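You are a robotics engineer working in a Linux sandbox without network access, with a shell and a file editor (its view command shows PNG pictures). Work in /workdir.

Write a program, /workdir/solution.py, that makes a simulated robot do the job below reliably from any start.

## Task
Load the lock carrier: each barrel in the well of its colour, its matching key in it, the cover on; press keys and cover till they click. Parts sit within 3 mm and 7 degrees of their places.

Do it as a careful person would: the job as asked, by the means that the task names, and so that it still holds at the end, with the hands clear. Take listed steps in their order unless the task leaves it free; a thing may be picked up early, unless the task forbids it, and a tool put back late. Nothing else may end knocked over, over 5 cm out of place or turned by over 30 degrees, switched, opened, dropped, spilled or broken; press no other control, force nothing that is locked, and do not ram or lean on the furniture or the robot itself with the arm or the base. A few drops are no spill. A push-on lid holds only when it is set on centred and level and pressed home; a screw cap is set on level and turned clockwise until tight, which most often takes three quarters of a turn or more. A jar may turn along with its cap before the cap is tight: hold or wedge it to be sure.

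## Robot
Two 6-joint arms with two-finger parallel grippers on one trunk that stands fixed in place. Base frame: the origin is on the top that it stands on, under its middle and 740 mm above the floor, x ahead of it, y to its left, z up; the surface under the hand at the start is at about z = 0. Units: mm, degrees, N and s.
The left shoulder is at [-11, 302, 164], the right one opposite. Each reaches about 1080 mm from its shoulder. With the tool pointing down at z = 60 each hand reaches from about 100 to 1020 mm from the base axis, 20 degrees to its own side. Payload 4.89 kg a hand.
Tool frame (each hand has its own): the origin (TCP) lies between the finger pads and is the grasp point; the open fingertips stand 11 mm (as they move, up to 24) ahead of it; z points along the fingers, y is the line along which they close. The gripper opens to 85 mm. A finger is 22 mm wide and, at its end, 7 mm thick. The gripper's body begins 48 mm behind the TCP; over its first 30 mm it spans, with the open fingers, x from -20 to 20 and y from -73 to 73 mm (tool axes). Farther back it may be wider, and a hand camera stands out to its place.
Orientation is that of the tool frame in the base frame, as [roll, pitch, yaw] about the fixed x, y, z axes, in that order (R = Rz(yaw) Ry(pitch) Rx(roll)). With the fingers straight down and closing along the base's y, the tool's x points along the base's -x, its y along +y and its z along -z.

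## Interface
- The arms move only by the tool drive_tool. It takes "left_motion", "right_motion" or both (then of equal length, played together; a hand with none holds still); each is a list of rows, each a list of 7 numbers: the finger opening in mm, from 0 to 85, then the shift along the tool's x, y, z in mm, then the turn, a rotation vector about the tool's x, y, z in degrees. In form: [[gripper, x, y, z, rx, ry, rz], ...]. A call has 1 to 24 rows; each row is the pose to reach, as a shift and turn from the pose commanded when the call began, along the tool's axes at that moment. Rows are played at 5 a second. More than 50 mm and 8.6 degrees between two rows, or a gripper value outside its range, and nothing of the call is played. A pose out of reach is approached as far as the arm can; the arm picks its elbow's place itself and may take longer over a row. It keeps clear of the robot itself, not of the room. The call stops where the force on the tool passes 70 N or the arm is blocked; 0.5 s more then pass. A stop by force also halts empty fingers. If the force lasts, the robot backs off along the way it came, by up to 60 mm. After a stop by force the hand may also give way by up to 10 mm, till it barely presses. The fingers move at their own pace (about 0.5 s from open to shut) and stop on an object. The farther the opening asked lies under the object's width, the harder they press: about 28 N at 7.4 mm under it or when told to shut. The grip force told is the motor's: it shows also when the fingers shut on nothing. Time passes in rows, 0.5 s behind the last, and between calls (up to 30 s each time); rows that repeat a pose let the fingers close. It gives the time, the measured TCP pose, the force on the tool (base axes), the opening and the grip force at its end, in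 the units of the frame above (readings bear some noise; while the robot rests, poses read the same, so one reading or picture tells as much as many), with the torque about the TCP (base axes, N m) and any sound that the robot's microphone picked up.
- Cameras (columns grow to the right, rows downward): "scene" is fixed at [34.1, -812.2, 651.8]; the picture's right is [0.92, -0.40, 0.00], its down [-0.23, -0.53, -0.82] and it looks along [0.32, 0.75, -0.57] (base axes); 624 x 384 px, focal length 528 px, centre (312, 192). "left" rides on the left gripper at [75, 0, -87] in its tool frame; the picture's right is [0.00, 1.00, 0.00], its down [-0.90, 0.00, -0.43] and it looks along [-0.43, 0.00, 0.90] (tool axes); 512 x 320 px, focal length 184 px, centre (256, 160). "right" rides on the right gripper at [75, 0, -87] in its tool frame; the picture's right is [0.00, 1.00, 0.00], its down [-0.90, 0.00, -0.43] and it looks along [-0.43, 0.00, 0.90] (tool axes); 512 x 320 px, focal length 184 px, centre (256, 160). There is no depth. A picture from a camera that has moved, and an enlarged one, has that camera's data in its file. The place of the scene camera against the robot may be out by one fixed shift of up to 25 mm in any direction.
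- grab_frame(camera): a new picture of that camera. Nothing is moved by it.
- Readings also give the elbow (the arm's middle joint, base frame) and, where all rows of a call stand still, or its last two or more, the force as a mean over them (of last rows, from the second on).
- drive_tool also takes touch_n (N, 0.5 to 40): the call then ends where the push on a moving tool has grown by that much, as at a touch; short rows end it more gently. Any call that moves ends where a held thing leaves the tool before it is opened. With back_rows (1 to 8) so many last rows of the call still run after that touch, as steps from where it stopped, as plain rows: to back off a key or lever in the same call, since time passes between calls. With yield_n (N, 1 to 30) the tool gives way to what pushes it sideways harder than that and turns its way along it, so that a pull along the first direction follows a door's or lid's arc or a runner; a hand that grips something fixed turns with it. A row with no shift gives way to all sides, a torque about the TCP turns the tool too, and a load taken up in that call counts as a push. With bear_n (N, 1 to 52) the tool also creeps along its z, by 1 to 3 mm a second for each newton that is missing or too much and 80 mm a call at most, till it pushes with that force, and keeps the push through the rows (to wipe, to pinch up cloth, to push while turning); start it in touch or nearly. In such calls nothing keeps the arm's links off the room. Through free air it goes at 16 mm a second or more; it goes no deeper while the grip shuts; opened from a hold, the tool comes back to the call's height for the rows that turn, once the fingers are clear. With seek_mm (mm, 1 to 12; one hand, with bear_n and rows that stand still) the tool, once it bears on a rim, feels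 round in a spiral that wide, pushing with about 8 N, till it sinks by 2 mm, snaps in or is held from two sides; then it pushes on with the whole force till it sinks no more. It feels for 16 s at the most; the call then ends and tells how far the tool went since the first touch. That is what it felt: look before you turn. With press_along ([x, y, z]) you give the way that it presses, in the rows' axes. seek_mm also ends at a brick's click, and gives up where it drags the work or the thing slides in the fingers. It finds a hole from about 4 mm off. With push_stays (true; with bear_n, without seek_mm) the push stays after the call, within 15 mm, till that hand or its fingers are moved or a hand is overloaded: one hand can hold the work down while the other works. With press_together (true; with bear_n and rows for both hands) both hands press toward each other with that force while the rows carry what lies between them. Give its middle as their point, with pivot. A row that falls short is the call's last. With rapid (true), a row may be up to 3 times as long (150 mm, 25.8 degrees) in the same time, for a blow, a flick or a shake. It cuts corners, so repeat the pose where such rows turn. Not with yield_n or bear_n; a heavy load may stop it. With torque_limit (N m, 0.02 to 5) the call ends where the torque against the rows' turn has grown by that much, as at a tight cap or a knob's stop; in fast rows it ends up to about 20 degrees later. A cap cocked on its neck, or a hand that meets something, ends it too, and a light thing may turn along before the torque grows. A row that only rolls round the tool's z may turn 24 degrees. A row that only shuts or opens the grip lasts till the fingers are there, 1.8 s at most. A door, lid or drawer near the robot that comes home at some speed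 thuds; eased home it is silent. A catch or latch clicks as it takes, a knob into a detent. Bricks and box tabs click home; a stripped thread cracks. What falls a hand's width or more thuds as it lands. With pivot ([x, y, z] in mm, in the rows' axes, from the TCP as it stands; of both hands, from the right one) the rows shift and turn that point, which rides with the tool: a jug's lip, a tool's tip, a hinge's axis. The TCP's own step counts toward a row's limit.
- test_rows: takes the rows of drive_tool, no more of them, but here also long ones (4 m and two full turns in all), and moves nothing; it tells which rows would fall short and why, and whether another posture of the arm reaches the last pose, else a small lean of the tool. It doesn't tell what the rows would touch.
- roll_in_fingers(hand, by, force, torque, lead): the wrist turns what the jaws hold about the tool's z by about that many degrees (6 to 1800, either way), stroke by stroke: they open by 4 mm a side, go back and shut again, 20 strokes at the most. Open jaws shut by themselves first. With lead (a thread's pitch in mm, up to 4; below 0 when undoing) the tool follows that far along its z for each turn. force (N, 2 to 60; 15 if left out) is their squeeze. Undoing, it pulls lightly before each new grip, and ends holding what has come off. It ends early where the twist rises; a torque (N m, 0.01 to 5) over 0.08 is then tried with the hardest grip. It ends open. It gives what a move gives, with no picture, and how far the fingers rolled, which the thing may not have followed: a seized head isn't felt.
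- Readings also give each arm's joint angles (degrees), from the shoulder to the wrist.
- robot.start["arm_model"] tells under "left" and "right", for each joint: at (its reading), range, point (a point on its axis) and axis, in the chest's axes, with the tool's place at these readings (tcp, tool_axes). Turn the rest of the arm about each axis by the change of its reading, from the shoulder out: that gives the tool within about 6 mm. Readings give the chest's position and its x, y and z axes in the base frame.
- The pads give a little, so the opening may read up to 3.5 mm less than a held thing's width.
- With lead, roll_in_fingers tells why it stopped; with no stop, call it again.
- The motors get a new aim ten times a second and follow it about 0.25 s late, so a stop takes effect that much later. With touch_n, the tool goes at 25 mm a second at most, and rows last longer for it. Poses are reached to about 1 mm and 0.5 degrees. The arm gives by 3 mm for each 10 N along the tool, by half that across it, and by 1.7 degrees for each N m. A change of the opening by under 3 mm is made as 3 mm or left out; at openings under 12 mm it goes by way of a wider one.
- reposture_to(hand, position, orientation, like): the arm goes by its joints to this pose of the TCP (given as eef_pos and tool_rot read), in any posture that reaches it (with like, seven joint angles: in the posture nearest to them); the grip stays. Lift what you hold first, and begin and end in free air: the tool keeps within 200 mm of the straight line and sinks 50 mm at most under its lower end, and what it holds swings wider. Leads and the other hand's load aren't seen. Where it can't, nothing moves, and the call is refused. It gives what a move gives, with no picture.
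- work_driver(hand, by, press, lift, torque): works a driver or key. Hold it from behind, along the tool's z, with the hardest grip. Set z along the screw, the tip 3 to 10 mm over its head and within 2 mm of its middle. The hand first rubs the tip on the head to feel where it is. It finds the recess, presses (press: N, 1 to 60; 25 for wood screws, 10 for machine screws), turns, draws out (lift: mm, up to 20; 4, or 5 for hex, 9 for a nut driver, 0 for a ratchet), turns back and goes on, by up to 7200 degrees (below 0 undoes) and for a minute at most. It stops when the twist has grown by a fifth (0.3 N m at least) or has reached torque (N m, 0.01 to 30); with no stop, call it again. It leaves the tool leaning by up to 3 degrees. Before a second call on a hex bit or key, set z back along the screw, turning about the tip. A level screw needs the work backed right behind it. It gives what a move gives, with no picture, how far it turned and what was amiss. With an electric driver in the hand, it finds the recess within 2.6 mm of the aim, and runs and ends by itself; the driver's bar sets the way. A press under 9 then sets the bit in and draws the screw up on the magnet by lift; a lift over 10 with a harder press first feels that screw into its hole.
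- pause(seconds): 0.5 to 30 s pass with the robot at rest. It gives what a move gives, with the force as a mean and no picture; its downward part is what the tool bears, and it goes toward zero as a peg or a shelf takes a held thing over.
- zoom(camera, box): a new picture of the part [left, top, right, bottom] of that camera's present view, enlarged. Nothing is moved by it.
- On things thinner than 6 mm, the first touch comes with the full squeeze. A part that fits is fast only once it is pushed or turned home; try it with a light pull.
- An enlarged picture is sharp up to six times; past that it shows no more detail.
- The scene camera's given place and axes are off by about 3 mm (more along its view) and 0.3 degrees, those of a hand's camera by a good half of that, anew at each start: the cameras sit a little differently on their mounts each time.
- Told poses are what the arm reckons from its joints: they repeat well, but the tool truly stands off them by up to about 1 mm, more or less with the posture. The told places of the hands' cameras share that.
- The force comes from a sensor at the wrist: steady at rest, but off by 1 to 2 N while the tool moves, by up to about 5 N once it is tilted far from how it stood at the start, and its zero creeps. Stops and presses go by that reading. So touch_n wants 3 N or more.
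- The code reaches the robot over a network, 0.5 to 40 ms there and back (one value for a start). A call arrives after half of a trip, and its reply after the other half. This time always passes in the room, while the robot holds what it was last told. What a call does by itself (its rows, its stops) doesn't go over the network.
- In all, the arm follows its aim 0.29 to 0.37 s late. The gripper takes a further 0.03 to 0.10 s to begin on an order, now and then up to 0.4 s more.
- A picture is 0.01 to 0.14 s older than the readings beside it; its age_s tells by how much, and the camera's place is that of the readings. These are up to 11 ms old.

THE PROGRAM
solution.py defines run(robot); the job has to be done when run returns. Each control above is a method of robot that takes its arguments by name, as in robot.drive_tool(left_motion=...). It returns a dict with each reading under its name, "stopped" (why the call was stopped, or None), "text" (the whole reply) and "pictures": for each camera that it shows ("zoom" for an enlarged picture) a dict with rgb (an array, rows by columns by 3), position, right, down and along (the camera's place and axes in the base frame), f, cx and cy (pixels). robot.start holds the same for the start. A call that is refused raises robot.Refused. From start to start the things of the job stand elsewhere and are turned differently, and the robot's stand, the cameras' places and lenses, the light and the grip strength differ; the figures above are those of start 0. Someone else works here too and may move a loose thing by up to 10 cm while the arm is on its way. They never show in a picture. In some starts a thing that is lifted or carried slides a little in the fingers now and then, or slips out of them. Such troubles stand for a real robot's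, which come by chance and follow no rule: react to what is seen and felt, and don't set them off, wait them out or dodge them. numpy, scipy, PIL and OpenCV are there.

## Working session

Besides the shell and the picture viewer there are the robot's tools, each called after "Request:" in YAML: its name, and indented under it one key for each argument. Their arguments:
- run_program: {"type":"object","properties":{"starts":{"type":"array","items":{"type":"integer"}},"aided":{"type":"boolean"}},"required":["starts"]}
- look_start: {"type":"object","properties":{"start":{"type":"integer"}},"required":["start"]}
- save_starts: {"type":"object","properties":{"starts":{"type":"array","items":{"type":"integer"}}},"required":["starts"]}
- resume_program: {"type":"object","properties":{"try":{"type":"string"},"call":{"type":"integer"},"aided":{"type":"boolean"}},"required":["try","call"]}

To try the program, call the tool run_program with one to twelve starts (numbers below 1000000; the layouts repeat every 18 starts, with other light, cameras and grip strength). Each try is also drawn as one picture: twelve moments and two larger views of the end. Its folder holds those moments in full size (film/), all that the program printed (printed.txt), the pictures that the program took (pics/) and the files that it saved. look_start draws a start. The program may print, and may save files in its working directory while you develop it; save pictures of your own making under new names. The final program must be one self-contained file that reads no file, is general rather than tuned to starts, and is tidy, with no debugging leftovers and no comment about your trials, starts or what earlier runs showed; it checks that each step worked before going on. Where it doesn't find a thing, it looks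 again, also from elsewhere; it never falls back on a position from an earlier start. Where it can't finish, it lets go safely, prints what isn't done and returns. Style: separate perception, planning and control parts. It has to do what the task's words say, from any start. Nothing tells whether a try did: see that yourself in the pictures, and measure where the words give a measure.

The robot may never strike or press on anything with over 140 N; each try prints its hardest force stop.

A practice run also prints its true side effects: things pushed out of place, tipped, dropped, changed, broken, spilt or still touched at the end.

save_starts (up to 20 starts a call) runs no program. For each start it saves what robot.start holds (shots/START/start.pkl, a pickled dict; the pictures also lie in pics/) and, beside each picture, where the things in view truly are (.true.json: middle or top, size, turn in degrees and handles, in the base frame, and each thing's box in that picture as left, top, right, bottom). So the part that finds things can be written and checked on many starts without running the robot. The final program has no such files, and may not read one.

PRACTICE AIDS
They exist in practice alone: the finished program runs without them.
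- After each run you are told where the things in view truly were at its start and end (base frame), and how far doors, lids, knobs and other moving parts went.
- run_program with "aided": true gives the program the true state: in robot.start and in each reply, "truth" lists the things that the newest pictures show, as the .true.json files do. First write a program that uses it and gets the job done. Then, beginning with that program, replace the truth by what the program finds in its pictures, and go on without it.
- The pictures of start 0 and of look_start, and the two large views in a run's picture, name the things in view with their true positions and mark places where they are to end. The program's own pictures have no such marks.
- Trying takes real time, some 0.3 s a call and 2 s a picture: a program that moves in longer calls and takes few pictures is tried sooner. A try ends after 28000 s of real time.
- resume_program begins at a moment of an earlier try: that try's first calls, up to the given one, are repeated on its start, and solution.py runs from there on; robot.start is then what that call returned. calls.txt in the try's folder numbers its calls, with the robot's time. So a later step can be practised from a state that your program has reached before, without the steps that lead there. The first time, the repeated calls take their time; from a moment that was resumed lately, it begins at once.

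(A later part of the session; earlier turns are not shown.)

```bash
cd /workdir; ls; wc -l src/*.py; ls runs | tail -20; cat dev/build.sh; cat dev/hook.py
```

```text
dev
pics
runs
shots
solution.py
src
start0
survey.py
survey.txt
   117 src/a_geometry.py
   247 src/b_shapes.py
   366 src/c_vision.py
   384 src/d_things.py
   198 src/e_arm.py
   280 src/f_plan.py
   177 src/g_hand.py
   196 src/h_lookout.py
   309 src/i_job.py
  2274 total
032_start239
032_start242
033_start129
033_start142
033_start219
033_start231
033_start239
033_start242
034_start242
034_start260
034_start261
034_start262
034_start263
034_start264
034_start265
034_start266
034_start267
034_start268
034_start269
034_start270
cd /workdir; cat src/[a-z]_*.py > solution.py; for f in "$@"; do cat dev/$f.py >> solution.py; done; python -c "import solution" && wc -l solution.py


# ---- development logging ----
import time as _time, pickle as _pickle, traceback as _tb
_LOG = []; _S = dict(calls=0, t=0, truth={}, cpu=_time.process_time())
def _log(*a):
    _LOG.append('[%d t%.0f] ' % (_S['calls'], _S['t']) + ' '.join(str(x) for x in a))
    with open('log.txt', 'a') as f: f.write(_LOG[-1] + '\n')
def _r(v, n=1): return np.round(np.asarray(v, float), n).tolist()
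def _d(shape, pose): return 'None' if pose is None else '%s yaw %.0f lean %.0f' % (_r(carry(pose, shape.middle)), heading(pose[:3, 0]), lean(pose))
def _wrap(cls, name, after):
    f = getattr(cls, name)
    def g(self, *a, **k):
        pre = getattr(self, 'aim', None); t0 = _time.process_time()
        r = f(self, *a, **k); _S['dt'] = _time.process_time() - t0; _S['pre'] = pre; after(self, r, *a, **k); return r
    setattr(cls, name, g)
def _mv(m): return 'None' if m is None else '%s cost %.1f w %.0f home %s tilt-in-thing %.0f goal %s tool lean %.0f' % (m.hand.side, m.cost, m.width, m.home, 180 - lean(m.grasp), _r(m.goal[:3, 3], 0), 180 - lean(m.goal @ m.grasp))
_wrap(Planner, 'plan', lambda s, r, th: _log('plan', th.name, _mv(r), 'cpu %.1f' % _S['dt']))
_wrap(Planner, 'onward', lambda s, r, h, m: _log('  onward', _mv(r)))
_wrap(Scene, 'place', lambda s, r, th, fit: _log('  place', th.name, '%.2f' % fit.merit, _d(th.shape, fit.pose),
      'seat', _r(offset(s.seat_near(th, fit.pose), fit.pose)) if apart(s.seat_near(th, fit.pose), fit.pose)[0] < 20 else '-'))
_wrap(Lookout, 'examine', lambda s, r, h, ths, p: r[1].merit < SURE_FIT and _log('  weak', r[0].name, '%.2f' % r[1].merit, _r(p, 0)))
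_wrap(Lookout, 'visit', lambda s, r, *a, **k: _log('visited', a, 'board', _d(BOARD, s.scene.board), 'leaflet', None if s.scene.leaflet is None else _r(s.scene.leaflet[:2, 3], 0), 'missing', [t.name for t in s.scene.things if t.pose is None]))
_wrap(Hand, 'feel', lambda s, r, goal: _log('  feel', r, 'off', _r(s.tool[:3, 3] - goal[:3, 3]), 'rot', _r(offset(goal, s.tool)[3:]), 'f', _S['force'][s.side], 'w', s.width, 'clicks', s.clicks))
_wrap(Hand, 'press', lambda s, r, f, **k: _log('  press', f, k, 'moved', _r(s.tool[:3, 3] - _S['pre'][:3, 3]), 'f', _S['force'][s.side], 'clicks', s.clicks))
_wrap(Hand, 'grip', lambda s, r, o: _log('  grip', o, 'w', s.width, 'moved', _r(s.tool[:3, 3] - _S['pre'][:3, 3]), 'f', _S['force'][s.side]))
_mc = Scene.move_carrier
def _move(s, p):
    if s.carrier is None or apart(s.carrier, p)[0] > 0.8: _log('  carrier', _d(CARRIER, p), '' if s.carrier is None else _r(offset(s.carrier, p)[[0, 1, 5]]))
    _mc(s, p)
Scene.move_carrier = _move
_fh = fit_held
def fit_held(view, thing, held):
    r = _fh(view, thing, held); pv = shift(0, 0, 15)
    _log('  held', thing.name, '%.2f' % r[0].merit, 'SLID' if r[1] else '', _r(offset(pv, inverse(view.tool) @ r[0].pose @ inverse(held) @ pv))); return r
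_fc = follow_carrier
def follow_carrier(view, guess, wells, others):
    r = _fc(view, guess, wells, others)
    if r is None: _log('  follow_carrier failed')
    return r
_cal = calibrate
def calibrate(*a):
    r = _cal(*a); _log('  calibrate', len(a[0]), _r(r[0], 2), '%.2f' % r[2]); return r
_ig = is_gone
def is_gone(view, thing, scene):
    r = _ig(view, thing, scene)
    if r: _log('  GONE', thing.name, _r(own_areas(view, thing.shape, thing.colour, thing.pose), 0))
    return r
_ti = Trouble.__init__
def _tinit(s, m): _log('TROUBLE', m); _ti(s, m)
Trouble.__init__ = _tinit
def _dump(job, name):
    sc = job.scene
    _pickle.dump(dict(carrier=sc.carrier, wells=sc.wells, board=sc.board, leaflet=sc.leaflet, sockets=sc.sockets, poses=[t.pose for t in sc.things],
                      eyes=[(h.eye.error, h.eye.cast) for h in job.crew.hands]), open(name, 'wb'))
_wrap(Lookout, 'survey', lambda s, r: _dump(s, 'scene.pkl'))
_REC = []
_vi = View.__init__
def _vinit(s, eye, picture, opening):
    _vi(s, eye, picture, opening)
    s.rec = dict(n=_S.get('pics', 0) - 1, meta={k: v for k, v in picture.items() if k != 'rgb'}, opening=opening, eye=dict(eye.__dict__), truth=_S['truth'], call=_S['calls'])
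View.__init__ = _vinit
def _state(sc): return dict(carrier=sc.carrier, wells=sc.wells, board=sc.board, leaflet=sc.leaflet, sockets=dict(sc.sockets), poses=[t.pose for t in sc.things], seated=[t.seated for t in sc.things], merits=[t.merit for t in sc.things])
_ji = Job.__init__
def _jinit(s, robot): _ji(s, robot); _S['scene'] = s.scene
Job.__init__ = _jinit
def _true(view, thing):
    name = {'barrel': '%s lock barrel', 'key': '%s door key', 'cover': 'clear carrier cover%.0s'}[thing.kind.name] % thing.colour
    tr = view.rec['truth']; tr = tr if isinstance(tr, list) else list(tr.values()) if tr else []
    return next((t for t in tr if isinstance(t, dict) and t.get('name') == name), None)
def _record(name):
    f = globals()[name]
    def g(view, thing, *a, **k):
        if _S.get('depth'): return f(view, thing, *a, **k)
        _S['depth'] = 1
        try: r = f(view, thing, *a, **k)
        finally: _S['depth'] = 0
        t = _true(view, thing); out = r; r = r[0] if name == 'fit_held' else r
        _REC.append(dict(what=name, view=view.rec, thing=_S['scene'].things.index(thing), arg=None if name == 'fit_seated' else a[0], fit=tuple(r), state=_state(_S['scene']), true=t))
        if t and r.pose is not None and r.merit > 0.25 and (name != 'recognise' or np.abs(carry(r.pose, thing.shape.middle) - t['centre']).max() < 60): _log('     ', name, 'error', _r(carry(r.pose, thing.shape.middle) - t['centre']), 'lean %.0f/%s' % (lean(r.pose), t.get('tilt')))
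        return out
    globals()[name] = g
for _n in ('fit_held', 'recognise', 'fit_seated'): _record(_n)
_print = print
def print(*a):
    import sys
    e = sys.exc_info()[1]
    if e is not None and not isinstance(e, Trouble): _log('EXCEPTION', _tb.format_exc())
    _print(*a)
_run = run
def run(robot):
    class Spy:
        def __getattr__(s, n):
            f = getattr(robot, n)
            if not callable(f) or n == 'Refused': return f
            def g(**k):
                _S['calls'] += 1
                r = f(**k); _S['t'] = r.get('t', _S['t'])
                _S['pics'] = _S.get('pics', 0) + len(r.get('pictures') or {})
                if 'left_force' in r: _S['force'] = {k: r.get(k + '_force') for k in ('left', 'right')}
                if r.get('truth'): _S['truth'] = r['truth']
                if r.get('stopped') and 'as much as was asked' not in r['stopped']: _log('  STOPPED', r['stopped'][:150])
                if n == 'test_rows' and 'fall short' in r['text']: _log('  test_rows', r['text'][:170])
                if r.get('heard'): _log('  heard', r['heard'])
                for line in r.get('text', '').splitlines():
                    if 'leant' in line or 'trunk or arm' in line and line != _S.get('lean'): _log('  LEANT', line); _S['lean'] = line
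                return r
            return g
    try: _run(Spy())
    except Exception: _log(_tb.format_exc()); raise
    finally: _pickle.dump(_REC, open('rec.pkl', 'wb'))
    print('calls', _S['calls'], 'cpu %.0f' % (_time.process_time() - _S['cpu']))
```

```bash
cd /workdir; cat src/a_geometry.py src/b_shapes.py
```

```text
"""Load the lock carrier: barrels into their wells, keys into the barrels, the cover on top.

The file has five parts: geometry, the shapes of the things, perception, planning and control,
followed by the job that ties them together. Lengths are in mm, angles in degrees, forces in N.
A pose is a 4 x 4 matrix in the base frame unless its name says otherwise.
"""
import contextlib
import functools
import itertools
from collections import namedtuple

import cv2
import numpy as np
from scipy import ndimage
from scipy.optimize import least_squares
from scipy.spatial import ConvexHull
from scipy.spatial.transform import Rotation

# ======================================================================================
# Geometry
# ======================================================================================

X, Y, Z = np.eye(3)


def frame(position=(0, 0, 0), rotation=np.eye(3)):
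    pose = np.eye(4)
    pose[:3, :3], pose[:3, 3] = rotation, position
    return pose


def shift(x, y, z):
    return frame((x, y, z))


def spin(axis, degrees):
    return frame(rotation=Rotation.from_rotvec(np.radians(degrees) * np.asarray(axis)).as_matrix())


def nudge(step):
    """The pose of a shift followed by a rotation vector (six numbers)."""
    return frame(step[:3], Rotation.from_rotvec(np.radians(step[3:6])).as_matrix())


def inverse(pose):
    return frame(-pose[:3, :3].T @ pose[:3, 3], pose[:3, :3].T)


def offset(start, end):
    """The six numbers for which start @ nudge(numbers) is end."""
    relative = inverse(start) @ end
    return np.r_[relative[:3, 3], np.degrees(Rotation.from_matrix(relative[:3, :3]).as_rotvec())]


def apart(first, second):
    """The distance and the angle between two poses."""
    step = offset(first, second)
    return np.linalg.norm(step[:3]), np.linalg.norm(step[3:])


def is_near(first, second, distance, angle):
    return np.all(np.array(apart(first, second)) <= (distance, angle))


def carry(pose, points):
    """Points taken from a frame into its parent; a stack of poses gives a stack of points."""
    if pose.ndim == 2:
        return np.asarray(points) @ pose[:3, :3].T + pose[:3, 3]
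    return np.asarray(points) @ pose[:, :3, :3].transpose(0, 2, 1) + pose[:, None, :3, 3]


def raised(pose, height):
    return shift(0, 0, height) @ pose


def unit(vectors):
    return vectors / np.maximum(np.linalg.norm(vectors, axis=-1, keepdims=True), 1e-9)


def dot(first, second):
    return (first * second).sum(-1)


def ramp(values, low, high):
    return np.clip((values - low) / (high - low), 0, 1)


def heading(vector):
    return np.degrees(np.arctan2(vector[1], vector[0]))


def lean(poses):
    """The angle between the z axis of a pose and the upward vertical."""
    return np.degrees(np.arccos(np.clip(poses[..., 2, 2], -1, 1)))


def on_floor(pose):
    """The level pose at z = 0 with the same place and heading."""
    return shift(*pose[:2, 3], 0) @ spin(Z, heading(pose[:3, 0]))


def between(start, end, stride, turn):
    """Poses on the straight way from start (left out) to end, no more than a stride and a turn apart."""
    step, (distance, angle) = offset(start, end), apart(start, end)
    count = int(max(distance / stride, angle / turn)) + 1
    return [start @ nudge(step * k / count) for k in range(1, count + 1)]


def spread_out(places, headings):
    """A level pose for every place and heading."""
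    poses = np.tile(np.array([spin(Z, angle) for angle in headings]), (len(places), 1, 1))
    poses[:, :3, 3] = np.repeat(places, len(headings), axis=0)
    return poses


def grid(*axes):
    return np.array(list(itertools.product(*axes)), float)


# ======================================================================================
# Shapes
# ======================================================================================

COLOURS = ("red", "blue", "green", "yellow", "purple", "white")

BARREL_HEIGHT, SLEEVE_FOOT, KEYWAY_Y = 41.0, 25.0, 8.0
BARREL_ROLL = np.degrees(np.arccos(3.5 / 19.5))
KEY_HEAD, KEY_BLADE = 24.0, 20.0
PLATE_TOP, CARRIER_TOP, LABEL_Y = 16.0, 34.0, 21.0
WELL_X = np.arange(-90.0, 91.0, 36.0)
COVER_TOP, HANDLE_TOP = 75.0, 93.0
BOARD_TOP, KEY_SHOULDER, LEAFLET_TOP = 9.0, 30.0, 265.0


class Solid:
    """A convex body."""

    def __init__(self, corners, paint=None):
        self.corners, self.paint = np.asarray(corners, float), paint
        self.hull = ConvexHull(self.corners)
        self.planes = np.unique(self.hull.equations.round(5), axis=0)
        self.low, self.high = self.corners.min(0), self.corners.max(0)

    def moved(self, pose):
        return Solid(carry(pose, self.corners), self.paint)

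    def distance(self, points):
        """A lower bound of the distance to the body; negative inside."""
        return (points @ self.planes[:, :3].T + self.planes[:, 3]).max(-1)

    def top(self, points, margin=0.0):
        """The height of the body, grown sideways by the margin, over or under points; 0 beside it."""
        upward = np.where(np.abs(self.planes[:, 2]) < 1e-4, 1e-6, self.planes[:, 2])
        grown = self.planes[:, 3] - margin * np.hypot(*self.planes[:, :2].T)
        limits = -(points[..., :2] @ self.planes[:, :2].T + grown) / upward
        highest, lowest = limits[..., upward > 0].min(-1), limits[..., upward < 0].max(-1)
        return np.where(highest > lowest, highest, 0.0)

    def hides(self, points, eye, margin=0.0):
        """Which points lie behind the body, grown by the margin, as seen from the eye."""
        at_eye = self.planes[:, :3] @ eye + self.planes[:, 3] - margin
        slope = (points - eye) @ self.planes[:, :3].T
        with np.errstate(divide="ignore", invalid="ignore"):
            crossing = -at_eye / slope
        enters = np.where(slope < 0, crossing, 0).max(-1)
        leaves = np.where(slope >= 0, crossing, 1).min(-1)
        return np.maximum(enters, 0) < np.minimum(leaves, 1)

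    def surface(self, spacing):
        """Evenly spread points of the surface, their normals and the area that each stands for."""
        triangles = self.corners[self.hull.simplices]
        sides = triangles[:, 1:] - triangles[:, :1]
        areas = np.linalg.norm(np.cross(sides[:, 0], sides[:, 1]), axis=1) / 2
        count = int(areas.sum() / spacing ** 2) + 1
        index = np.arange(count) + 0.5
        chosen = np.searchsorted(np.cumsum(areas), index * areas.sum() / count)
        weights = np.outer(index, (0.7548777, 0.5698403)) % 1
        weights = np.where(weights.sum(1, keepdims=True) > 1, 1 - weights, weights)
        points = triangles[chosen, 0] + np.einsum("ij,ijk->ik", weights, sides[chosen])
        return points, self.hull.equations[chosen, :3], np.full(count, areas.sum() / count)

    def edges(self):
        """Each edge as its two ends and the normals of the faces that meet in it."""
        normals = self.hull.equations[:, :3]
        for face, (corners, neighbours) in enumerate(zip(self.hull.simplices, self.hull.neighbors)):
            for k, other in enumerate(neighbours):
                if other > face and normals[face] @ normals[other] < 0.9999:
                    yield (*self.corners[np.delete(corners, k)], normals[face], normals[other])


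def box(xs, ys, zs, paint=None):
    return Solid(grid(xs, ys, zs), paint)


def rounded_box(xs, ys, zs, radius, paint):
    ball = unit(grid(*[(-1, -0.4, 0, 0.4, 1)] * 3))
    ball = ball[np.abs(ball).sum(1) > 0.5]
    middles = grid(*[(low + radius, high - radius) for low, high in (xs, ys, zs)])
    return Solid(np.unique((middles[:, None] + radius * ball).reshape(-1, 3).round(4), axis=0), paint)


def ring(radius, y, sides=32):
    angles = np.arange(sides) * 2 * np.pi / sides
    return np.c_[radius * np.cos(angles), y + radius * np.sin(angles)]


def rectangle(x, y, width, length):
    return np.array([x, y]) + np.array([(-1, -1), (1, -1), (1, 1), (-1, 1)]) * (width / 2, length / 2)


def at_height(outline, z):
    return np.c_[outline, np.full(len(outline), z)]


def prism(outline, low, high, paint=None):
    return Solid(np.r_[at_height(outline, low), at_height(outline, high)], paint)


def skin(solids, spacing):
    """Points all over some solids."""
    return np.concatenate([np.r_[solid.corners, solid.surface(spacing)[0]] for solid in solids])


class Shape:
    """A thing made of convex solids, with flat marks (outline, height, paint) on its upper faces.

    It is kept as painted points of its surface, which serve to find it in a picture, as points
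    along its edges, which serve to measure it, and as plain blocks, which the hands keep clear of.
    """

    def __init__(self, solids, marks=(), spacing=2.0, edge_spacing=1.0, outlined=None):
        self.solids = solids
        self.corners = np.concatenate([solid.corners for solid in solids])
        self.middle = (self.corners.min(0) + self.corners.max(0)) / 2
        self.spacing = spacing
        self.opaque = [solid for solid in solids if solid.paint != "glass"]
        self.blocks = [solid if len(solid.planes) <= 6 else box(*zip(solid.low, solid.high)) for solid in solids]
        self.skin = skin(self.blocks, 3 * spacing)
        self._sample_surface(marks, spacing)
        self._sample_edges(solids if outlined is None else outlined, marks, edge_spacing)
        self.probes = np.r_[self.corners[(grid(*[(-1, 0, 1)] * 3) @ self.corners.T).argmax(1)], self.points[:100]]

    def _buried(self, points, paint=None):
        return np.any([solid.distance(points) < -0.01 for solid in self.solids if paint in (None, solid.paint)], axis=0)

    def _sample_surface(self, marks, spacing):
        samples = [solid.surface(spacing * (1 if solid in self.opaque else 4)) for solid in self.solids]
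        points, normals, areas = (np.concatenate(part) for part in zip(*samples))
        paints = np.repeat([solid.paint for solid in self.solids], [len(s[0]) for s in samples]).astype(object)
        for outline, z, paint in marks:
            paints[prism(outline, z - 0.1, z + 0.1).distance(points) < 0] = paint
        bare = ~self._buried(points + 0.3 * normals)
        order = np.random.default_rng(0).permutation(np.flatnonzero(bare))
        self.points, self.normals, self.areas, self.paints = (a[order] for a in (points, normals, areas, paints))

    def _sample_edges(self, solids, marks, spacing):
        edges = [(*edge, edge[2] @ edge[3] < 0.6, solid.paint) for solid in solids for edge in solid.edges()]
        for outline, z, _ in marks:
            corners = at_height(outline, z)
            edges += [(a, b, Z, Z, True, None) for a, b in zip(corners, np.roll(corners, 1, axis=0))]
        rows = [np.zeros((0, 13))]
        for a, b, first, second, sharp, paint in edges:
            count = max(1, round(np.linalg.norm(b - a) / spacing))
            points = a + np.outer((np.arange(count) + 0.5) / count, b - a)
            lost = self._buried(points + 0.15 * unit(first + second))
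            if paint and sharp:
                lost |= self._buried(points + 0.15 * (first - second), paint)
                lost |= self._buried(points + 0.15 * (second - first), paint)
            rows.append(np.c_[points, np.tile(np.r_[unit(b - a), first, second, sharp], (count, 1))][~lost])
        rows = np.concatenate(rows)
        self.edge_points, self.edge_tangents = rows[:, :3], rows[:, 3:6]
        self.edge_normals, self.edge_sharp = rows[:, 6:12].reshape(-1, 2, 3), rows[:, 12] > 0

    def visible_edges(self, eye):
        """The edge points that show from an eye in the shape's frame: creases and the outline."""
        facing = np.einsum("ijk,ik->ij", self.edge_normals, eye - self.edge_points) > 0
        shown = np.flatnonzero(np.where(self.edge_sharp, facing.any(1), facing[:, 0] != facing[:, 1]))
        for solid in self.opaque:
            shown = shown[~solid.hides(self.edge_points[shown], eye, -0.05)]
        return shown

    def resting(self, rotation):
        """The shape turned like this, with its middle over the origin and its foot at z = 0."""
        middle = carry(rotation, self.middle)
        return shift(-middle[0], -middle[1], -carry(rotation, self.corners)[:, 2].min()) @ rotation


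def barrel_shape():
    """Origin in the middle of the foot, the round end with the keyway toward +y."""
    def profile(less):
        return ring(8.5 - less, KEYWAY_Y), np.r_[ring(5 - less / 2, -11.5 + less / 2, 16), rectangle(0, 0, 10 - less, 8)]
    solids = [prism(outline, 0, SLEEVE_FOOT, "brass") for outline in profile(0)]
    solids += [prism(outline, SLEEVE_FOOT, BARREL_HEIGHT, "own") for outline in profile(0.2)]
    marks = [(ring(6.6, KEYWAY_Y), BARREL_HEIGHT, "brass"), (rectangle(0, KEYWAY_Y, 5.65, 11.1), BARREL_HEIGHT, "hole")]
    return Shape(solids, marks, spacing=1.8)


def key_shape():
    """Origin at the shoulder, the blade toward -z, the flat sides facing along x."""
    blade = np.r_[grid((-1.25, 1.25), (-4, 4), (0, 3 - KEY_BLADE)), grid((-1.25, 1.25), (-1.8, 1.8), [-KEY_BLADE])]
    return Shape([rounded_box((-3.5, 3.5), (-11, 11), (0, KEY_HEAD), 3.0, "own"), Solid(blade, "steel")], spacing=1.4)


def well_labels(x):
    """The outlines and heights of the coloured labels beside a well."""
    return [(rectangle(x, y, 26.1, 5.6), CARRIER_TOP) for y in (-LABEL_Y, LABEL_Y)] + [(rectangle(x, -36, 26.1, 14.5), PLATE_TOP)]


def carrier_shape():
    """Origin in the middle of the foot, the wells in a row along x, their wide ends toward +y."""
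    plate = box((-124.6, 124.6), (-44.8, 44.8), (0, PLATE_TOP), "dark")
    block = box((-113, 113), (-24, 24), (PLATE_TOP, CARRIER_TOP), "dark")
    marks = [(*label, "label") for x in WELL_X for label in well_labels(x)]
    return Shape([plate, block], marks, spacing=3.0, edge_spacing=2.5, outlined=[])


def cover_shape():
    """Origin in the middle of the open rim. Only the handle is opaque."""
    handle = rounded_box((-35, 35), (-7, 7), (COVER_TOP, HANDLE_TOP), 3.0, "own")
    shell = box((-117, 117), (-28, 28), (0, COVER_TOP), "glass")
    return Shape([handle, shell], spacing=2.5, edge_spacing=1.5, outlined=[handle])


def board_shape():
    """The barrels' board, with its dark mat. Origin in the middle of the foot."""
    mat = (rectangle(0, 0, 180, 240), BOARD_TOP, "dark")
    return Shape([box((-95, 95), (-125, 125), (0, BOARD_TOP), "wood")], [mat], spacing=6.0, edge_spacing=4.0, outlined=[])


def leaflet_sheet(height):
    """The leaflet on its stand, up to a height. Origin in the middle of its front foot, leaning back toward +x."""
    back = height * np.tan(np.radians(30))
    return Solid(np.r_[grid((0, 35), (-210, 210), [0]), grid((back, back + 35), (-210, 210), [height])], "print")


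BARREL, KEY, CARRIER, COVER = barrel_shape(), key_shape(), carrier_shape(), cover_shape()
LETTERING = grid((-105, 105), [-24], (PLATE_TOP + 4, CARRIER_TOP - 4))
BOARD = board_shape()
LEAFLET = Shape([leaflet_sheet(LEAFLET_TOP)], spacing=10.0, outlined=[])
LEAFLET_FOOT = Shape([leaflet_sheet(35), box((-30, 30), (-260, 260), (-1, 0), "table")], spacing=5.0, outlined=[])
LEAFLET_HEM = [leaflet_sheet(60).corners * (1, 1 / 6, 1) + (-4, y, 0) for y in range(-175, 176, 70)]
KEY_SOCKET = Shape([box((-22.5, 22.5), (-28.5, 28.5), (-KEY_SHOULDER, 0), "wood"),
                    box((-33, 33), (-39, 39), (-KEY_SHOULDER, BOARD_TOP - KEY_SHOULDER), "wood")], spacing=8.0, outlined=[])


def fingertip(opening):
    """How far the fingertips stand ahead of the TCP."""
    return np.sqrt(57.0 ** 2 - (opening / 2 - 5.5) ** 2) - 32.4


def finger_solids(opening):
    """The fingers and their links in the tool frame."""
    tip, half = fingertip(opening), opening / 2
    pad = grid((-11, 11), (half, half + 7.5), (tip - 38, tip))
    back = grid((-7.5, 7.5), (half + 7, half + 13), (tip - 38, tip - 5))
    link = np.r_[grid((-14, 14), (half + 1, half + 20), [tip - 37]), grid((-17, 17), [half + 32], [tip - 47]),
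                 grid((-20, 20), (8, 69), [-80])]
    return [Solid(corners * (1, side, 1)) for corners in (pad, back, link) for side in (1, -1)]


PALM = box((-20, 20), (-42, 42), (-98, -47))
HAND_BODY = [PALM, prism(ring(38, 0, 12), -215, -96), box((-56, -28), (-18, 18), (-124, -80)),
             box((-14, 14), (-14, 14), (-14, 14)).moved(shift(81, 0, -99) @ spin(Y, -25.5)),
             Solid(np.r_[grid([36], (-7, 7), (-127, -112)), grid([72], (-7, 7), (-112, -97))])]
```

```bash
cd /workdir; cat src/c_vision.py
```

```text
# ======================================================================================
# Perception: pictures
# ======================================================================================

PICTURE_SIZE = np.array([512, 320])
TABLE_TINT = np.exp([0.15, 0.0, -0.30])

# Hue (middle, half width) and saturation (rising from, to, falling from, to) in log-chroma.
PAINTS = {"red": (3, 22, 1.1, 1.7, 8, 9), "maroon": (11, 22, 0.6, 0.95, 1.65, 2.0),
          "purple": (64, 24, 0.5, 0.9, 8, 9), "blue": (119, 22, 0.45, 0.8, 8, 9),
          "green": (211, 35, 0.5, 0.9, 8, 9), "yellow": (277, 20, 1.15, 1.75, 8, 9),
          "brass": (283, 26, 0.45, 0.85, 1.4, 2.2), "table": (297, 30, 0.16, 0.24, 0.43, 0.52),
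          "slate": (90, 22, 0.2, 0.32, 0.8, 1.1), "olive": (243, 18, 0.55, 0.85, 1.4, 1.8),
          "pine": (290, 30, 0.36, 0.46, 0.9, 1.2)}
# How bright a paint has to be (rising from, to), as a logarithm and against the table.
LEVELS = {"table": (-1.2, -0.8), "pine": (-0.35, -0.05)}
# What upright faces look like in the warm light that the table throws back, and how much that counts.
WARMED = {"white": ("table", 0.5), "blue": ("slate", 0.85), "green": ("olive", 0.85)}


def linear_light(rgb):
    return (np.asarray(rgb, np.float32) / 255) ** 2.2


def log_chroma(light):
    logs = np.log(cv2.GaussianBlur(light, (0, 0), 0.8) + 0.002)
    return logs[..., 0] - logs[..., 1], logs[..., 2] - logs[..., 1], logs.max(-1)


def camera_pose(picture):
    axes = np.array([picture["right"], picture["down"], picture["along"]], float).T
    return frame(picture["position"], Rotation.from_matrix(axes).as_matrix())


class Eye:
    """A hand's camera: its told mount, the error of that mount and its colour cast."""

    def __init__(self, picture, tool):
        self.mount = inverse(tool) @ camera_pose(picture)
        self.focal = picture["f"]
        self.error = np.zeros(6)
        self.calibrated = False
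        self.cast = np.ones(3, np.float32)

    def balance(self, picture):
        """Take the colour cast from a wide picture in which the table is the largest beige thing."""
        red, blue, level = log_chroma(linear_light(picture["rgb"]))
        beige = (level > -2.2) & (level < -0.03) & (abs(red - 0.18) < 0.3) & (abs(blue + 0.42) < 0.3)
        if beige.mean() < 0.05:
            return
        counts, reds, blues = np.histogram2d(red[beige], blue[beige], 30)
        row, column = np.unravel_index(ndimage.gaussian_filter(counts, 1).argmax(), counts.shape)
        beige &= (abs(red - reds[row]) < 0.06) & (abs(blue - blues[column]) < 0.06)
        self.cast = (np.exp([np.median(red[beige]), 0, np.median(blue[beige])]) / TABLE_TINT).astype(np.float32)


class View:
    """One picture of a hand's camera."""

    def __init__(self, eye, picture, opening):
        self.eye = eye
        self.told = camera_pose(picture)
        self.tool = self.told @ inverse(eye.mount)
        self.focal, self.centre = picture["f"], np.array([picture["cx"], picture["cy"]])
        self.light = linear_light(picture["rgb"]) / eye.cast
        self.size = np.array(self.light.shape[1::-1])
        self.hand = finger_solids(opening) + [PALM]
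        red, blue, self.level = log_chroma(self.light)
        self.greenness = cv2.GaussianBlur(-red - 0.52 * blue, (0, 0), 1.0)
        self.glaring = np.asarray(picture["rgb"]).min(-1) > 244
        self.hue, self.saturation = np.degrees(np.arctan2(blue, red)), np.hypot(red, blue)
        self.free = ~self.covered([carry(self.tool, solid.corners) for solid in self.hand], 0, 1 if eye.calibrated else 4)
        self._maps, self.ignored = {}, {}
        table = self.free & (self._tinted("table") > 0.5) & (self.level > -2.5)
        self.level -= np.median(self.level[table]) if table.mean() > 0.03 else np.percentile(self.level, 99) - 0.3

    @property
    def pose(self):
        return self.told @ nudge(self.eye.error)

    @property
    def position(self):
        return self.pose[:3, 3]

    def project(self, points, pose=None):
        local = carry(inverse(self.pose if pose is None else pose), points)
        return self.centre + self.focal * local[..., :2] / np.maximum(local[..., 2:], 1.0)

    def meet(self, pixels, height):
        """Where the rays of these pixels meet a level plane."""
        pose, slopes = self.pose, (np.asarray(pixels, float) - self.centre) / self.focal
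        rays = slopes @ pose[:3, :2].T + pose[:3, 2]
        return pose[:3, 3] + rays * ((height - pose[2, 3]) / np.minimum(rays[..., 2], -0.02))[..., None]

    def scale(self, point):
        """Pixels per mm at a point."""
        return self.focal / max(carry(inverse(self.pose), point)[2], 20.0)

    def covered(self, bodies, margin, border=0):
        """The pixels that convex bodies (their corners) cover, with a margin of some mm and a border of some pixels."""
        mask = np.zeros(self.light.shape[:2], np.uint8)
        for corners in bodies:
            outline = cv2.convexHull(np.clip(self.project(corners), -9999, 9999).astype(np.int32))
            cv2.fillConvexPoly(mask, outline, 1)
            cv2.polylines(mask, [outline], True, 1, int(2 * (margin * self.scale(corners.mean(0)) + border)) + 1)
        return mask > 0

    def blank(self, paint, bodies):
        """From now on, take no notice of a paint where these bodies (their corners) are."""
        if bodies:
            self.ignored[paint] = self.covered(bodies, 2.0, 1)
            kept = self.paint(paint) * ~self.ignored[paint]
            self._maps = {key: likeness for key, likeness in self._maps.items() if key[0] != paint} | {(paint, 0): kept}

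    def _tinted(self, paint):
        hue, width, *steps = PAINTS[paint]
        away = np.abs((self.hue - hue + 180) % 360 - 180)
        return (ramp(away, width * 1.3, width * 0.7) * ramp(self.saturation, *steps[:2])
                * ramp(self.saturation, steps[3], steps[2]))

    def _likeness(self, paint):
        grey = ramp(self.saturation, 0.26, 0.15)
        if paint == "white":
            return np.maximum(grey * ramp(self.level, -1.1, -0.5), self.glaring)
        if paint == "glass":
            return ramp(self.greenness, 0.05, 0.11) * ramp(self.greenness, 0.5, 0.35)
        if paint == "wood":
            return 1 - self.paint("dark")
        if paint == "print":
            return ramp(self.saturation, 0.26, 0.15) * ramp(self.level, -1.5, -1.0) * 0.5 + 0.5 * (1 - self.paint("table"))
        if paint == "steel":
            return grey * ramp(self.level, -1.9, -1.3)
        if paint == "dark":
            return ramp(self.saturation, 0.7, 0.4) * ramp(self.level, -0.9, -1.4)
        if paint == "hole":
            return np.maximum(ramp(self.level, -0.6, -1.3), 0.6 * self.paint("brass"))
        if paint == "label":
            return np.max([self.paint(colour) for colour in COLOURS], axis=0)
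        if paint == "brass":
            return np.maximum(self._tinted(paint), 0.45 * ramp(self.level, -1.4, -2.0) * ramp(self.saturation, 1.0, 0.7))
        return self._tinted(paint) * ramp(self.level, *LEVELS.get(paint, (-4.2, -3.4)))

    def paint(self, paint, blur=0):
        """How much each pixel looks like a paint, from 0 to 1."""
        if (paint, blur) not in self._maps:
            self._maps[paint, blur] = (cv2.GaussianBlur(self.paint(paint), (0, 0), blur) if blur
                                       else self._likeness(paint).astype(np.float32))
        return self._maps[paint, blur]

    def lookup(self, points):
        """The rows and columns of points, and which of them are in the picture and beside the hand."""
        pixels = np.floor(self.project(points))
        inside = ((pixels >= 0) & (pixels < self.size)).all(-1)
        columns, rows = np.moveaxis(np.clip(pixels, 0, self.size - 1).astype(int), -1, 0)
        return rows, columns, inside & self.free[rows, columns]

    def hidden(self, points, others, grown=0.6):
        """Which points lie behind the hand or behind the other things (shape and pose)."""
        behind = np.zeros(len(points), bool)
        bodies = [(self.hand, self.tool, 0.3)]
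        bodies += [(shape.opaque, pose, grown) for shape, pose in others]
        for solids, pose, margin in bodies:
            local, eye = carry(inverse(pose), points), carry(inverse(pose), self.position)
            for solid in solids:
                behind |= solid.hides(local, eye, margin)
        return behind

    def blobs(self, paint, height, least, most):
        """The middles (pixels) of the patches of a paint whose area, at that height, is in range."""
        mask = ((self.paint(paint) > 0.5) & self.free).astype(np.uint8)
        _, _, stats, middles = cv2.connectedComponentsWithStats(mask)
        found = []
        for pixels, middle in zip(stats[1:, cv2.CC_STAT_AREA], middles[1:] + 0.5):
            place = self.meet(middle, height)
            if pixels >= 5 and on_table(place) and least < pixels / self.scale(place) ** 2 < most:
                found.append((pixels, middle))
        return [middle for _, middle in sorted(found, key=lambda item: -item[0])[:25]]


def on_table(point):
    """Whether a point is in the stretch of table that the hands work on."""
    return 0 < point[0] < 640 and abs(point[1]) < 560


# ======================================================================================
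# Perception: matching shapes by their paints
# ======================================================================================

PAINT_WEIGHTS = {"own": 1.0, "brass": 0.6, "hole": 1.5, "steel": 0.1, "dark": 0.3, "label": 1.5,
                 "glass": 0.08, "wood": 0.3, "print": 1.0, "table": 1.0}


def paint_areas(view, shape, colour, poses, count=None):
    """For each paint and pose: the area that should show in the view, and the part that does."""
    points, normals = carry(poses, shape.points[:count]), shape.normals[:count] @ poses[:, :3, :3].transpose(0, 2, 1)
    rows, columns, seen = view.lookup(points)
    shown = shape.areas[:count] * seen * np.maximum(dot(normals, unit(view.position - points)), 0)
    shown *= len(shape.points) / points.shape[1]
    blur = round(0.25 * shape.spacing * view.scale(points[0, 0]))
    areas = {}
    for paint in set(shape.paints[:count]):
        part, name = shape.paints[:count] == paint, colour if paint == "own" else paint
        pixels = rows[:, part], columns[:, part]
        heeded = shown[:, part] * ~view.ignored[name][pixels] if name in view.ignored else shown[:, part]
        likeness = view.paint(name, blur)[pixels]
        if name in WARMED:
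            tint, weight = WARMED[name]
            likeness = np.maximum(likeness, weight * (normals[:, part, 2] < 0.5) * view.paint(tint, blur)[pixels])
        areas[paint] = heeded.sum(1), (heeded * likeness).sum(1)
    return areas


def paint_score(view, shape, colour, poses, count=None):
    """For each pose: the area that bears the right paint less the area that doesn't."""
    return np.concatenate([sum(PAINT_WEIGHTS[paint] * (right - 0.42 * shown) for paint, (shown, right)
                               in paint_areas(view, shape, colour, poses[k:k + 300], count).items())
                           for k in range(0, len(poses), 300)])


def paint_share(view, shape, paint, pose):
    """The area of a paint that should show, and the share of it that does."""
    shown, right = paint_areas(view, shape, "white", pose[None])[paint]
    return shown[0], right[0] / max(shown[0], 1e-6)


def own_areas(view, shape, colour, pose):
    """The area of a thing's own colour: as it should show, as it does, and as there is round about."""
    shown, right = paint_areas(view, shape, colour, pose[None])["own"]
    corners = carry(pose, np.concatenate([solid.corners for solid in shape.solids if solid.paint == "own"]))
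    around = view.paint(colour)[view.covered([corners], 5.0) & view.free].sum() / view.scale(corners.mean(0)) ** 2
    return shown[0], right[0], around


def improve(view, shape, colour, pose, spread, pivot=None, rounds=7, count=700):
    """The best pose near the given one. The spread is along and about the axes of a pivot frame."""
    random = np.random.default_rng(1)
    pivot = frame(carry(pose, shape.middle)) if pivot is None else pivot
    mean, spread = np.zeros(6), np.asarray(spread, float)
    for _ in range(rounds):
        steps = mean + spread * random.standard_normal((90, 6))
        steps[0] = mean
        moves = np.tile(np.eye(4), (len(steps), 1, 1))
        moves[:, :3, :3], moves[:, :3, 3] = Rotation.from_rotvec(np.radians(steps[:, 3:])).as_matrix(), steps[:, :3]
        best = steps[np.argsort(-paint_score(view, shape, colour, pivot @ moves @ inverse(pivot) @ pose, count))[:12]]
        mean, spread = best[:6].mean(0), 0.3 * spread + 0.8 * best.std(0)
    return pivot @ nudge(mean) @ inverse(pivot) @ pose


def guesses_at(view, pixel, anchor, rests, step):
    """Every resting pose and heading that puts the anchor point of a shape on the ray of a pixel."""
    turns = spread_out(np.zeros((1, 3)), np.arange(0, 360, step))
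    poses = (turns[None] @ np.array(rests)[:, None]).reshape(-1, 4, 4)
    anchors = carry(poses, [anchor])[:, 0]
    poses[:, :3, 3] += view.meet(np.tile(pixel, (len(poses), 1)), anchors[:, 2]) - anchors
    return poses


def best_guesses(view, shape, colour, guesses, keep, spread=(3, 3, 0, 0, 0, 9), count=450):
    """The most promising of many poses, each improved on the table's plane, the best first."""
    chosen = []
    for index in np.argsort(-paint_score(view, shape, colour, guesses, count))[:40 * keep]:
        gaps = [apart(guesses[index], other) for other in chosen]
        if len(chosen) < keep and all(distance > 8 or angle > 35 for distance, angle in gaps):
            chosen.append(guesses[index])
    improved = np.array([improve(view, shape, colour, pose, spread, rounds=6, count=count) for pose in chosen])
    return improved[np.argsort(-paint_score(view, shape, colour, improved))]


# ======================================================================================
# Perception: measuring shapes by their edges
# ======================================================================================

READINGS_PER_VIEW, EDGE_ERROR = 16, 0.2


class Trace:
    """Where the edges of a shape lie in a view, searched within a reach (mm) of a guess."""

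    def __init__(self, view, shape, pose, reach, others=()):
        self.view = view
        shown = shape.visible_edges(carry(inverse(pose), view.position))
        world = carry(pose, shape.edge_points[shown])
        pixels = view.project(world)
        along = view.project(world + 0.1 * shape.edge_tangents[shown] @ pose[:3, :3].T) - pixels
        self.scale = view.scale(carry(pose, shape.middle))
        keep = ((pixels > 4) & (pixels < view.size - 4)).all(1) & ~view.hidden(world, others)
        keep &= np.linalg.norm(along, axis=1) > 0.02 * self.scale
        self.points, pixels, along = shape.edge_points[shown][keep], pixels[keep], unit(along[keep])
        self.normals = along[:, ::-1] * (1, -1)
        self.reach = max(reach * self.scale, 1.6)
        offsets, self.weights = self._search(pixels, along) if keep.any() else (np.zeros(0), np.zeros(0))
        self.pixels = pixels + offsets[:, None] * self.normals

    def _search(self, pixels, along):
        steps = np.arange(-np.ceil(self.reach) - 4, np.ceil(self.reach) + 4.1, 0.5)
        lines = pixels[:, None] + steps[:, None] * self.normals[:, None] - 0.5
        profile = np.mean([cv2.remap(self.view.light, (lines + side * along[:, None]).astype(np.float32), None,
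                                     cv2.INTER_CUBIC, borderMode=cv2.BORDER_REPLICATE) for side in (-1, 0, 1)], axis=0)
        slope = np.linalg.norm(ndimage.gaussian_filter1d(profile, 1.8, axis=1, order=1), axis=2)
        brightness = np.linalg.norm(ndimage.gaussian_filter1d(profile, 4, axis=1), axis=2)
        contrast = slope / (brightness + 0.03)
        peak = (slope > np.roll(slope, 1, 1)) & (slope >= np.roll(slope, -1, 1)) & (np.abs(steps) <= self.reach)
        merit = peak * np.sqrt(contrast) * np.exp(-0.7 * (steps / self.reach) ** 2)
        rows, best = np.arange(len(pixels)), merit.argmax(1).clip(1, len(steps) - 2)
        before, at, after = (slope[rows, best + k] for k in (-1, 0, 1))
        fine = np.clip(0.25 * (before - after) / np.minimum(before - 2 * at + after, -1e-9), -0.5, 0.5)
        return steps[best] + fine, peak[rows, best] * ramp(contrast[rows, best], 0.008, 0.04)

    def misses(self, pose, camera=None):
        return ((self.view.project(carry(pose, self.points), camera) - self.pixels) * self.normals).sum(1)

    def residuals(self, pose):
        """Robust misses in units of their likely error. A whole view counts as a few independent readings."""
        width = max(self.reach / 4, 0.5)
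        misses = self.misses(pose) / width
        worth = self.weights * READINGS_PER_VIEW / max(self.weights.sum(), 60)
        return np.sign(misses) * np.sqrt(np.log1p(misses ** 2) * worth) * width / max(EDGE_ERROR * self.scale, 0.35)

    def support(self, pose):
        """The share of the edge points that have an edge of the picture on them."""
        close = np.abs(self.misses(pose)) < max(0.8, 0.2 * self.scale)
        return float(np.sum(close & (self.weights > 0.2)) / max(len(close), 20))


def measure(view, shape, pose, spread, pivot=None, expected=None, reaches=(2.2, 1.3, 0.8, 0.5), others=()):
    """The pose that fits the edges best, and their support.

    The spread tells how far the pose is likely to be from the expected one, along and about
    the axes of a pivot frame.
    """
    expected = pose if expected is None else expected
    pivot = frame(carry(expected, shape.middle)) if pivot is None else pivot
    rest = inverse(pivot) @ expected
    step = offset(pivot, pose @ inverse(rest))
    for reach in reaches:
        trace = Trace(view, shape, pivot @ nudge(step) @ rest, reach, others)

        def residuals(trial):
            return np.r_[trace.residuals(pivot @ nudge(trial - 100) @ rest), (trial - 100) / spread]

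        step = least_squares(residuals, step + 100, method="lm", diff_step=1e-6, xtol=1e-5, max_nfev=90).x - 100
    pose = pivot @ nudge(step) @ rest
    return pose, trace.support(pose)


def calibrate(views, carrier, others):
    """The error of a camera's mount and the carrier's pose that make views of it agree, and their mismatch (mm)."""
    poses = [measure(view, CARRIER, improve(view, CARRIER, None, carrier, (2, 2, 0, 0, 0, 0.7), count=2500),
                     (9, 9, 9, 2, 2, 3), reaches=(2.5, 1.3, 0.7), others=others)[0] for view in views]
    traces = [Trace(view, CARRIER, pose, 0.7, others) for view, pose in zip(views, poses)]
    weights = [0.3 * trace.weights * (np.abs(trace.misses(pose)) < 1) for trace, pose in zip(traces, poses)]
    carrier = on_floor(carrier)

    def misses(trial):
        return [trace.misses(carrier @ nudge(trial[6:]), trace.view.told @ nudge(trial[:6])) for trace in traces]

    def residuals(trial):
        likely = (2, 2, 2, 0.25, 0.25, 0.25, 9, 9, 0.7, 0.1, 0.1, 5)
        return np.concatenate([miss * weight for miss, weight in zip(misses(trial), weights)] + [trial / likely])

    solution = least_squares(residuals, np.zeros(12), method="lm").x
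    mismatch = max(np.median(np.abs(miss)) / trace.scale if len(miss) > 40 else np.inf
                   for miss, trace in zip(misses(solution), traces))
    return solution[:6], carrier @ nudge(solution[6:]), mismatch
```

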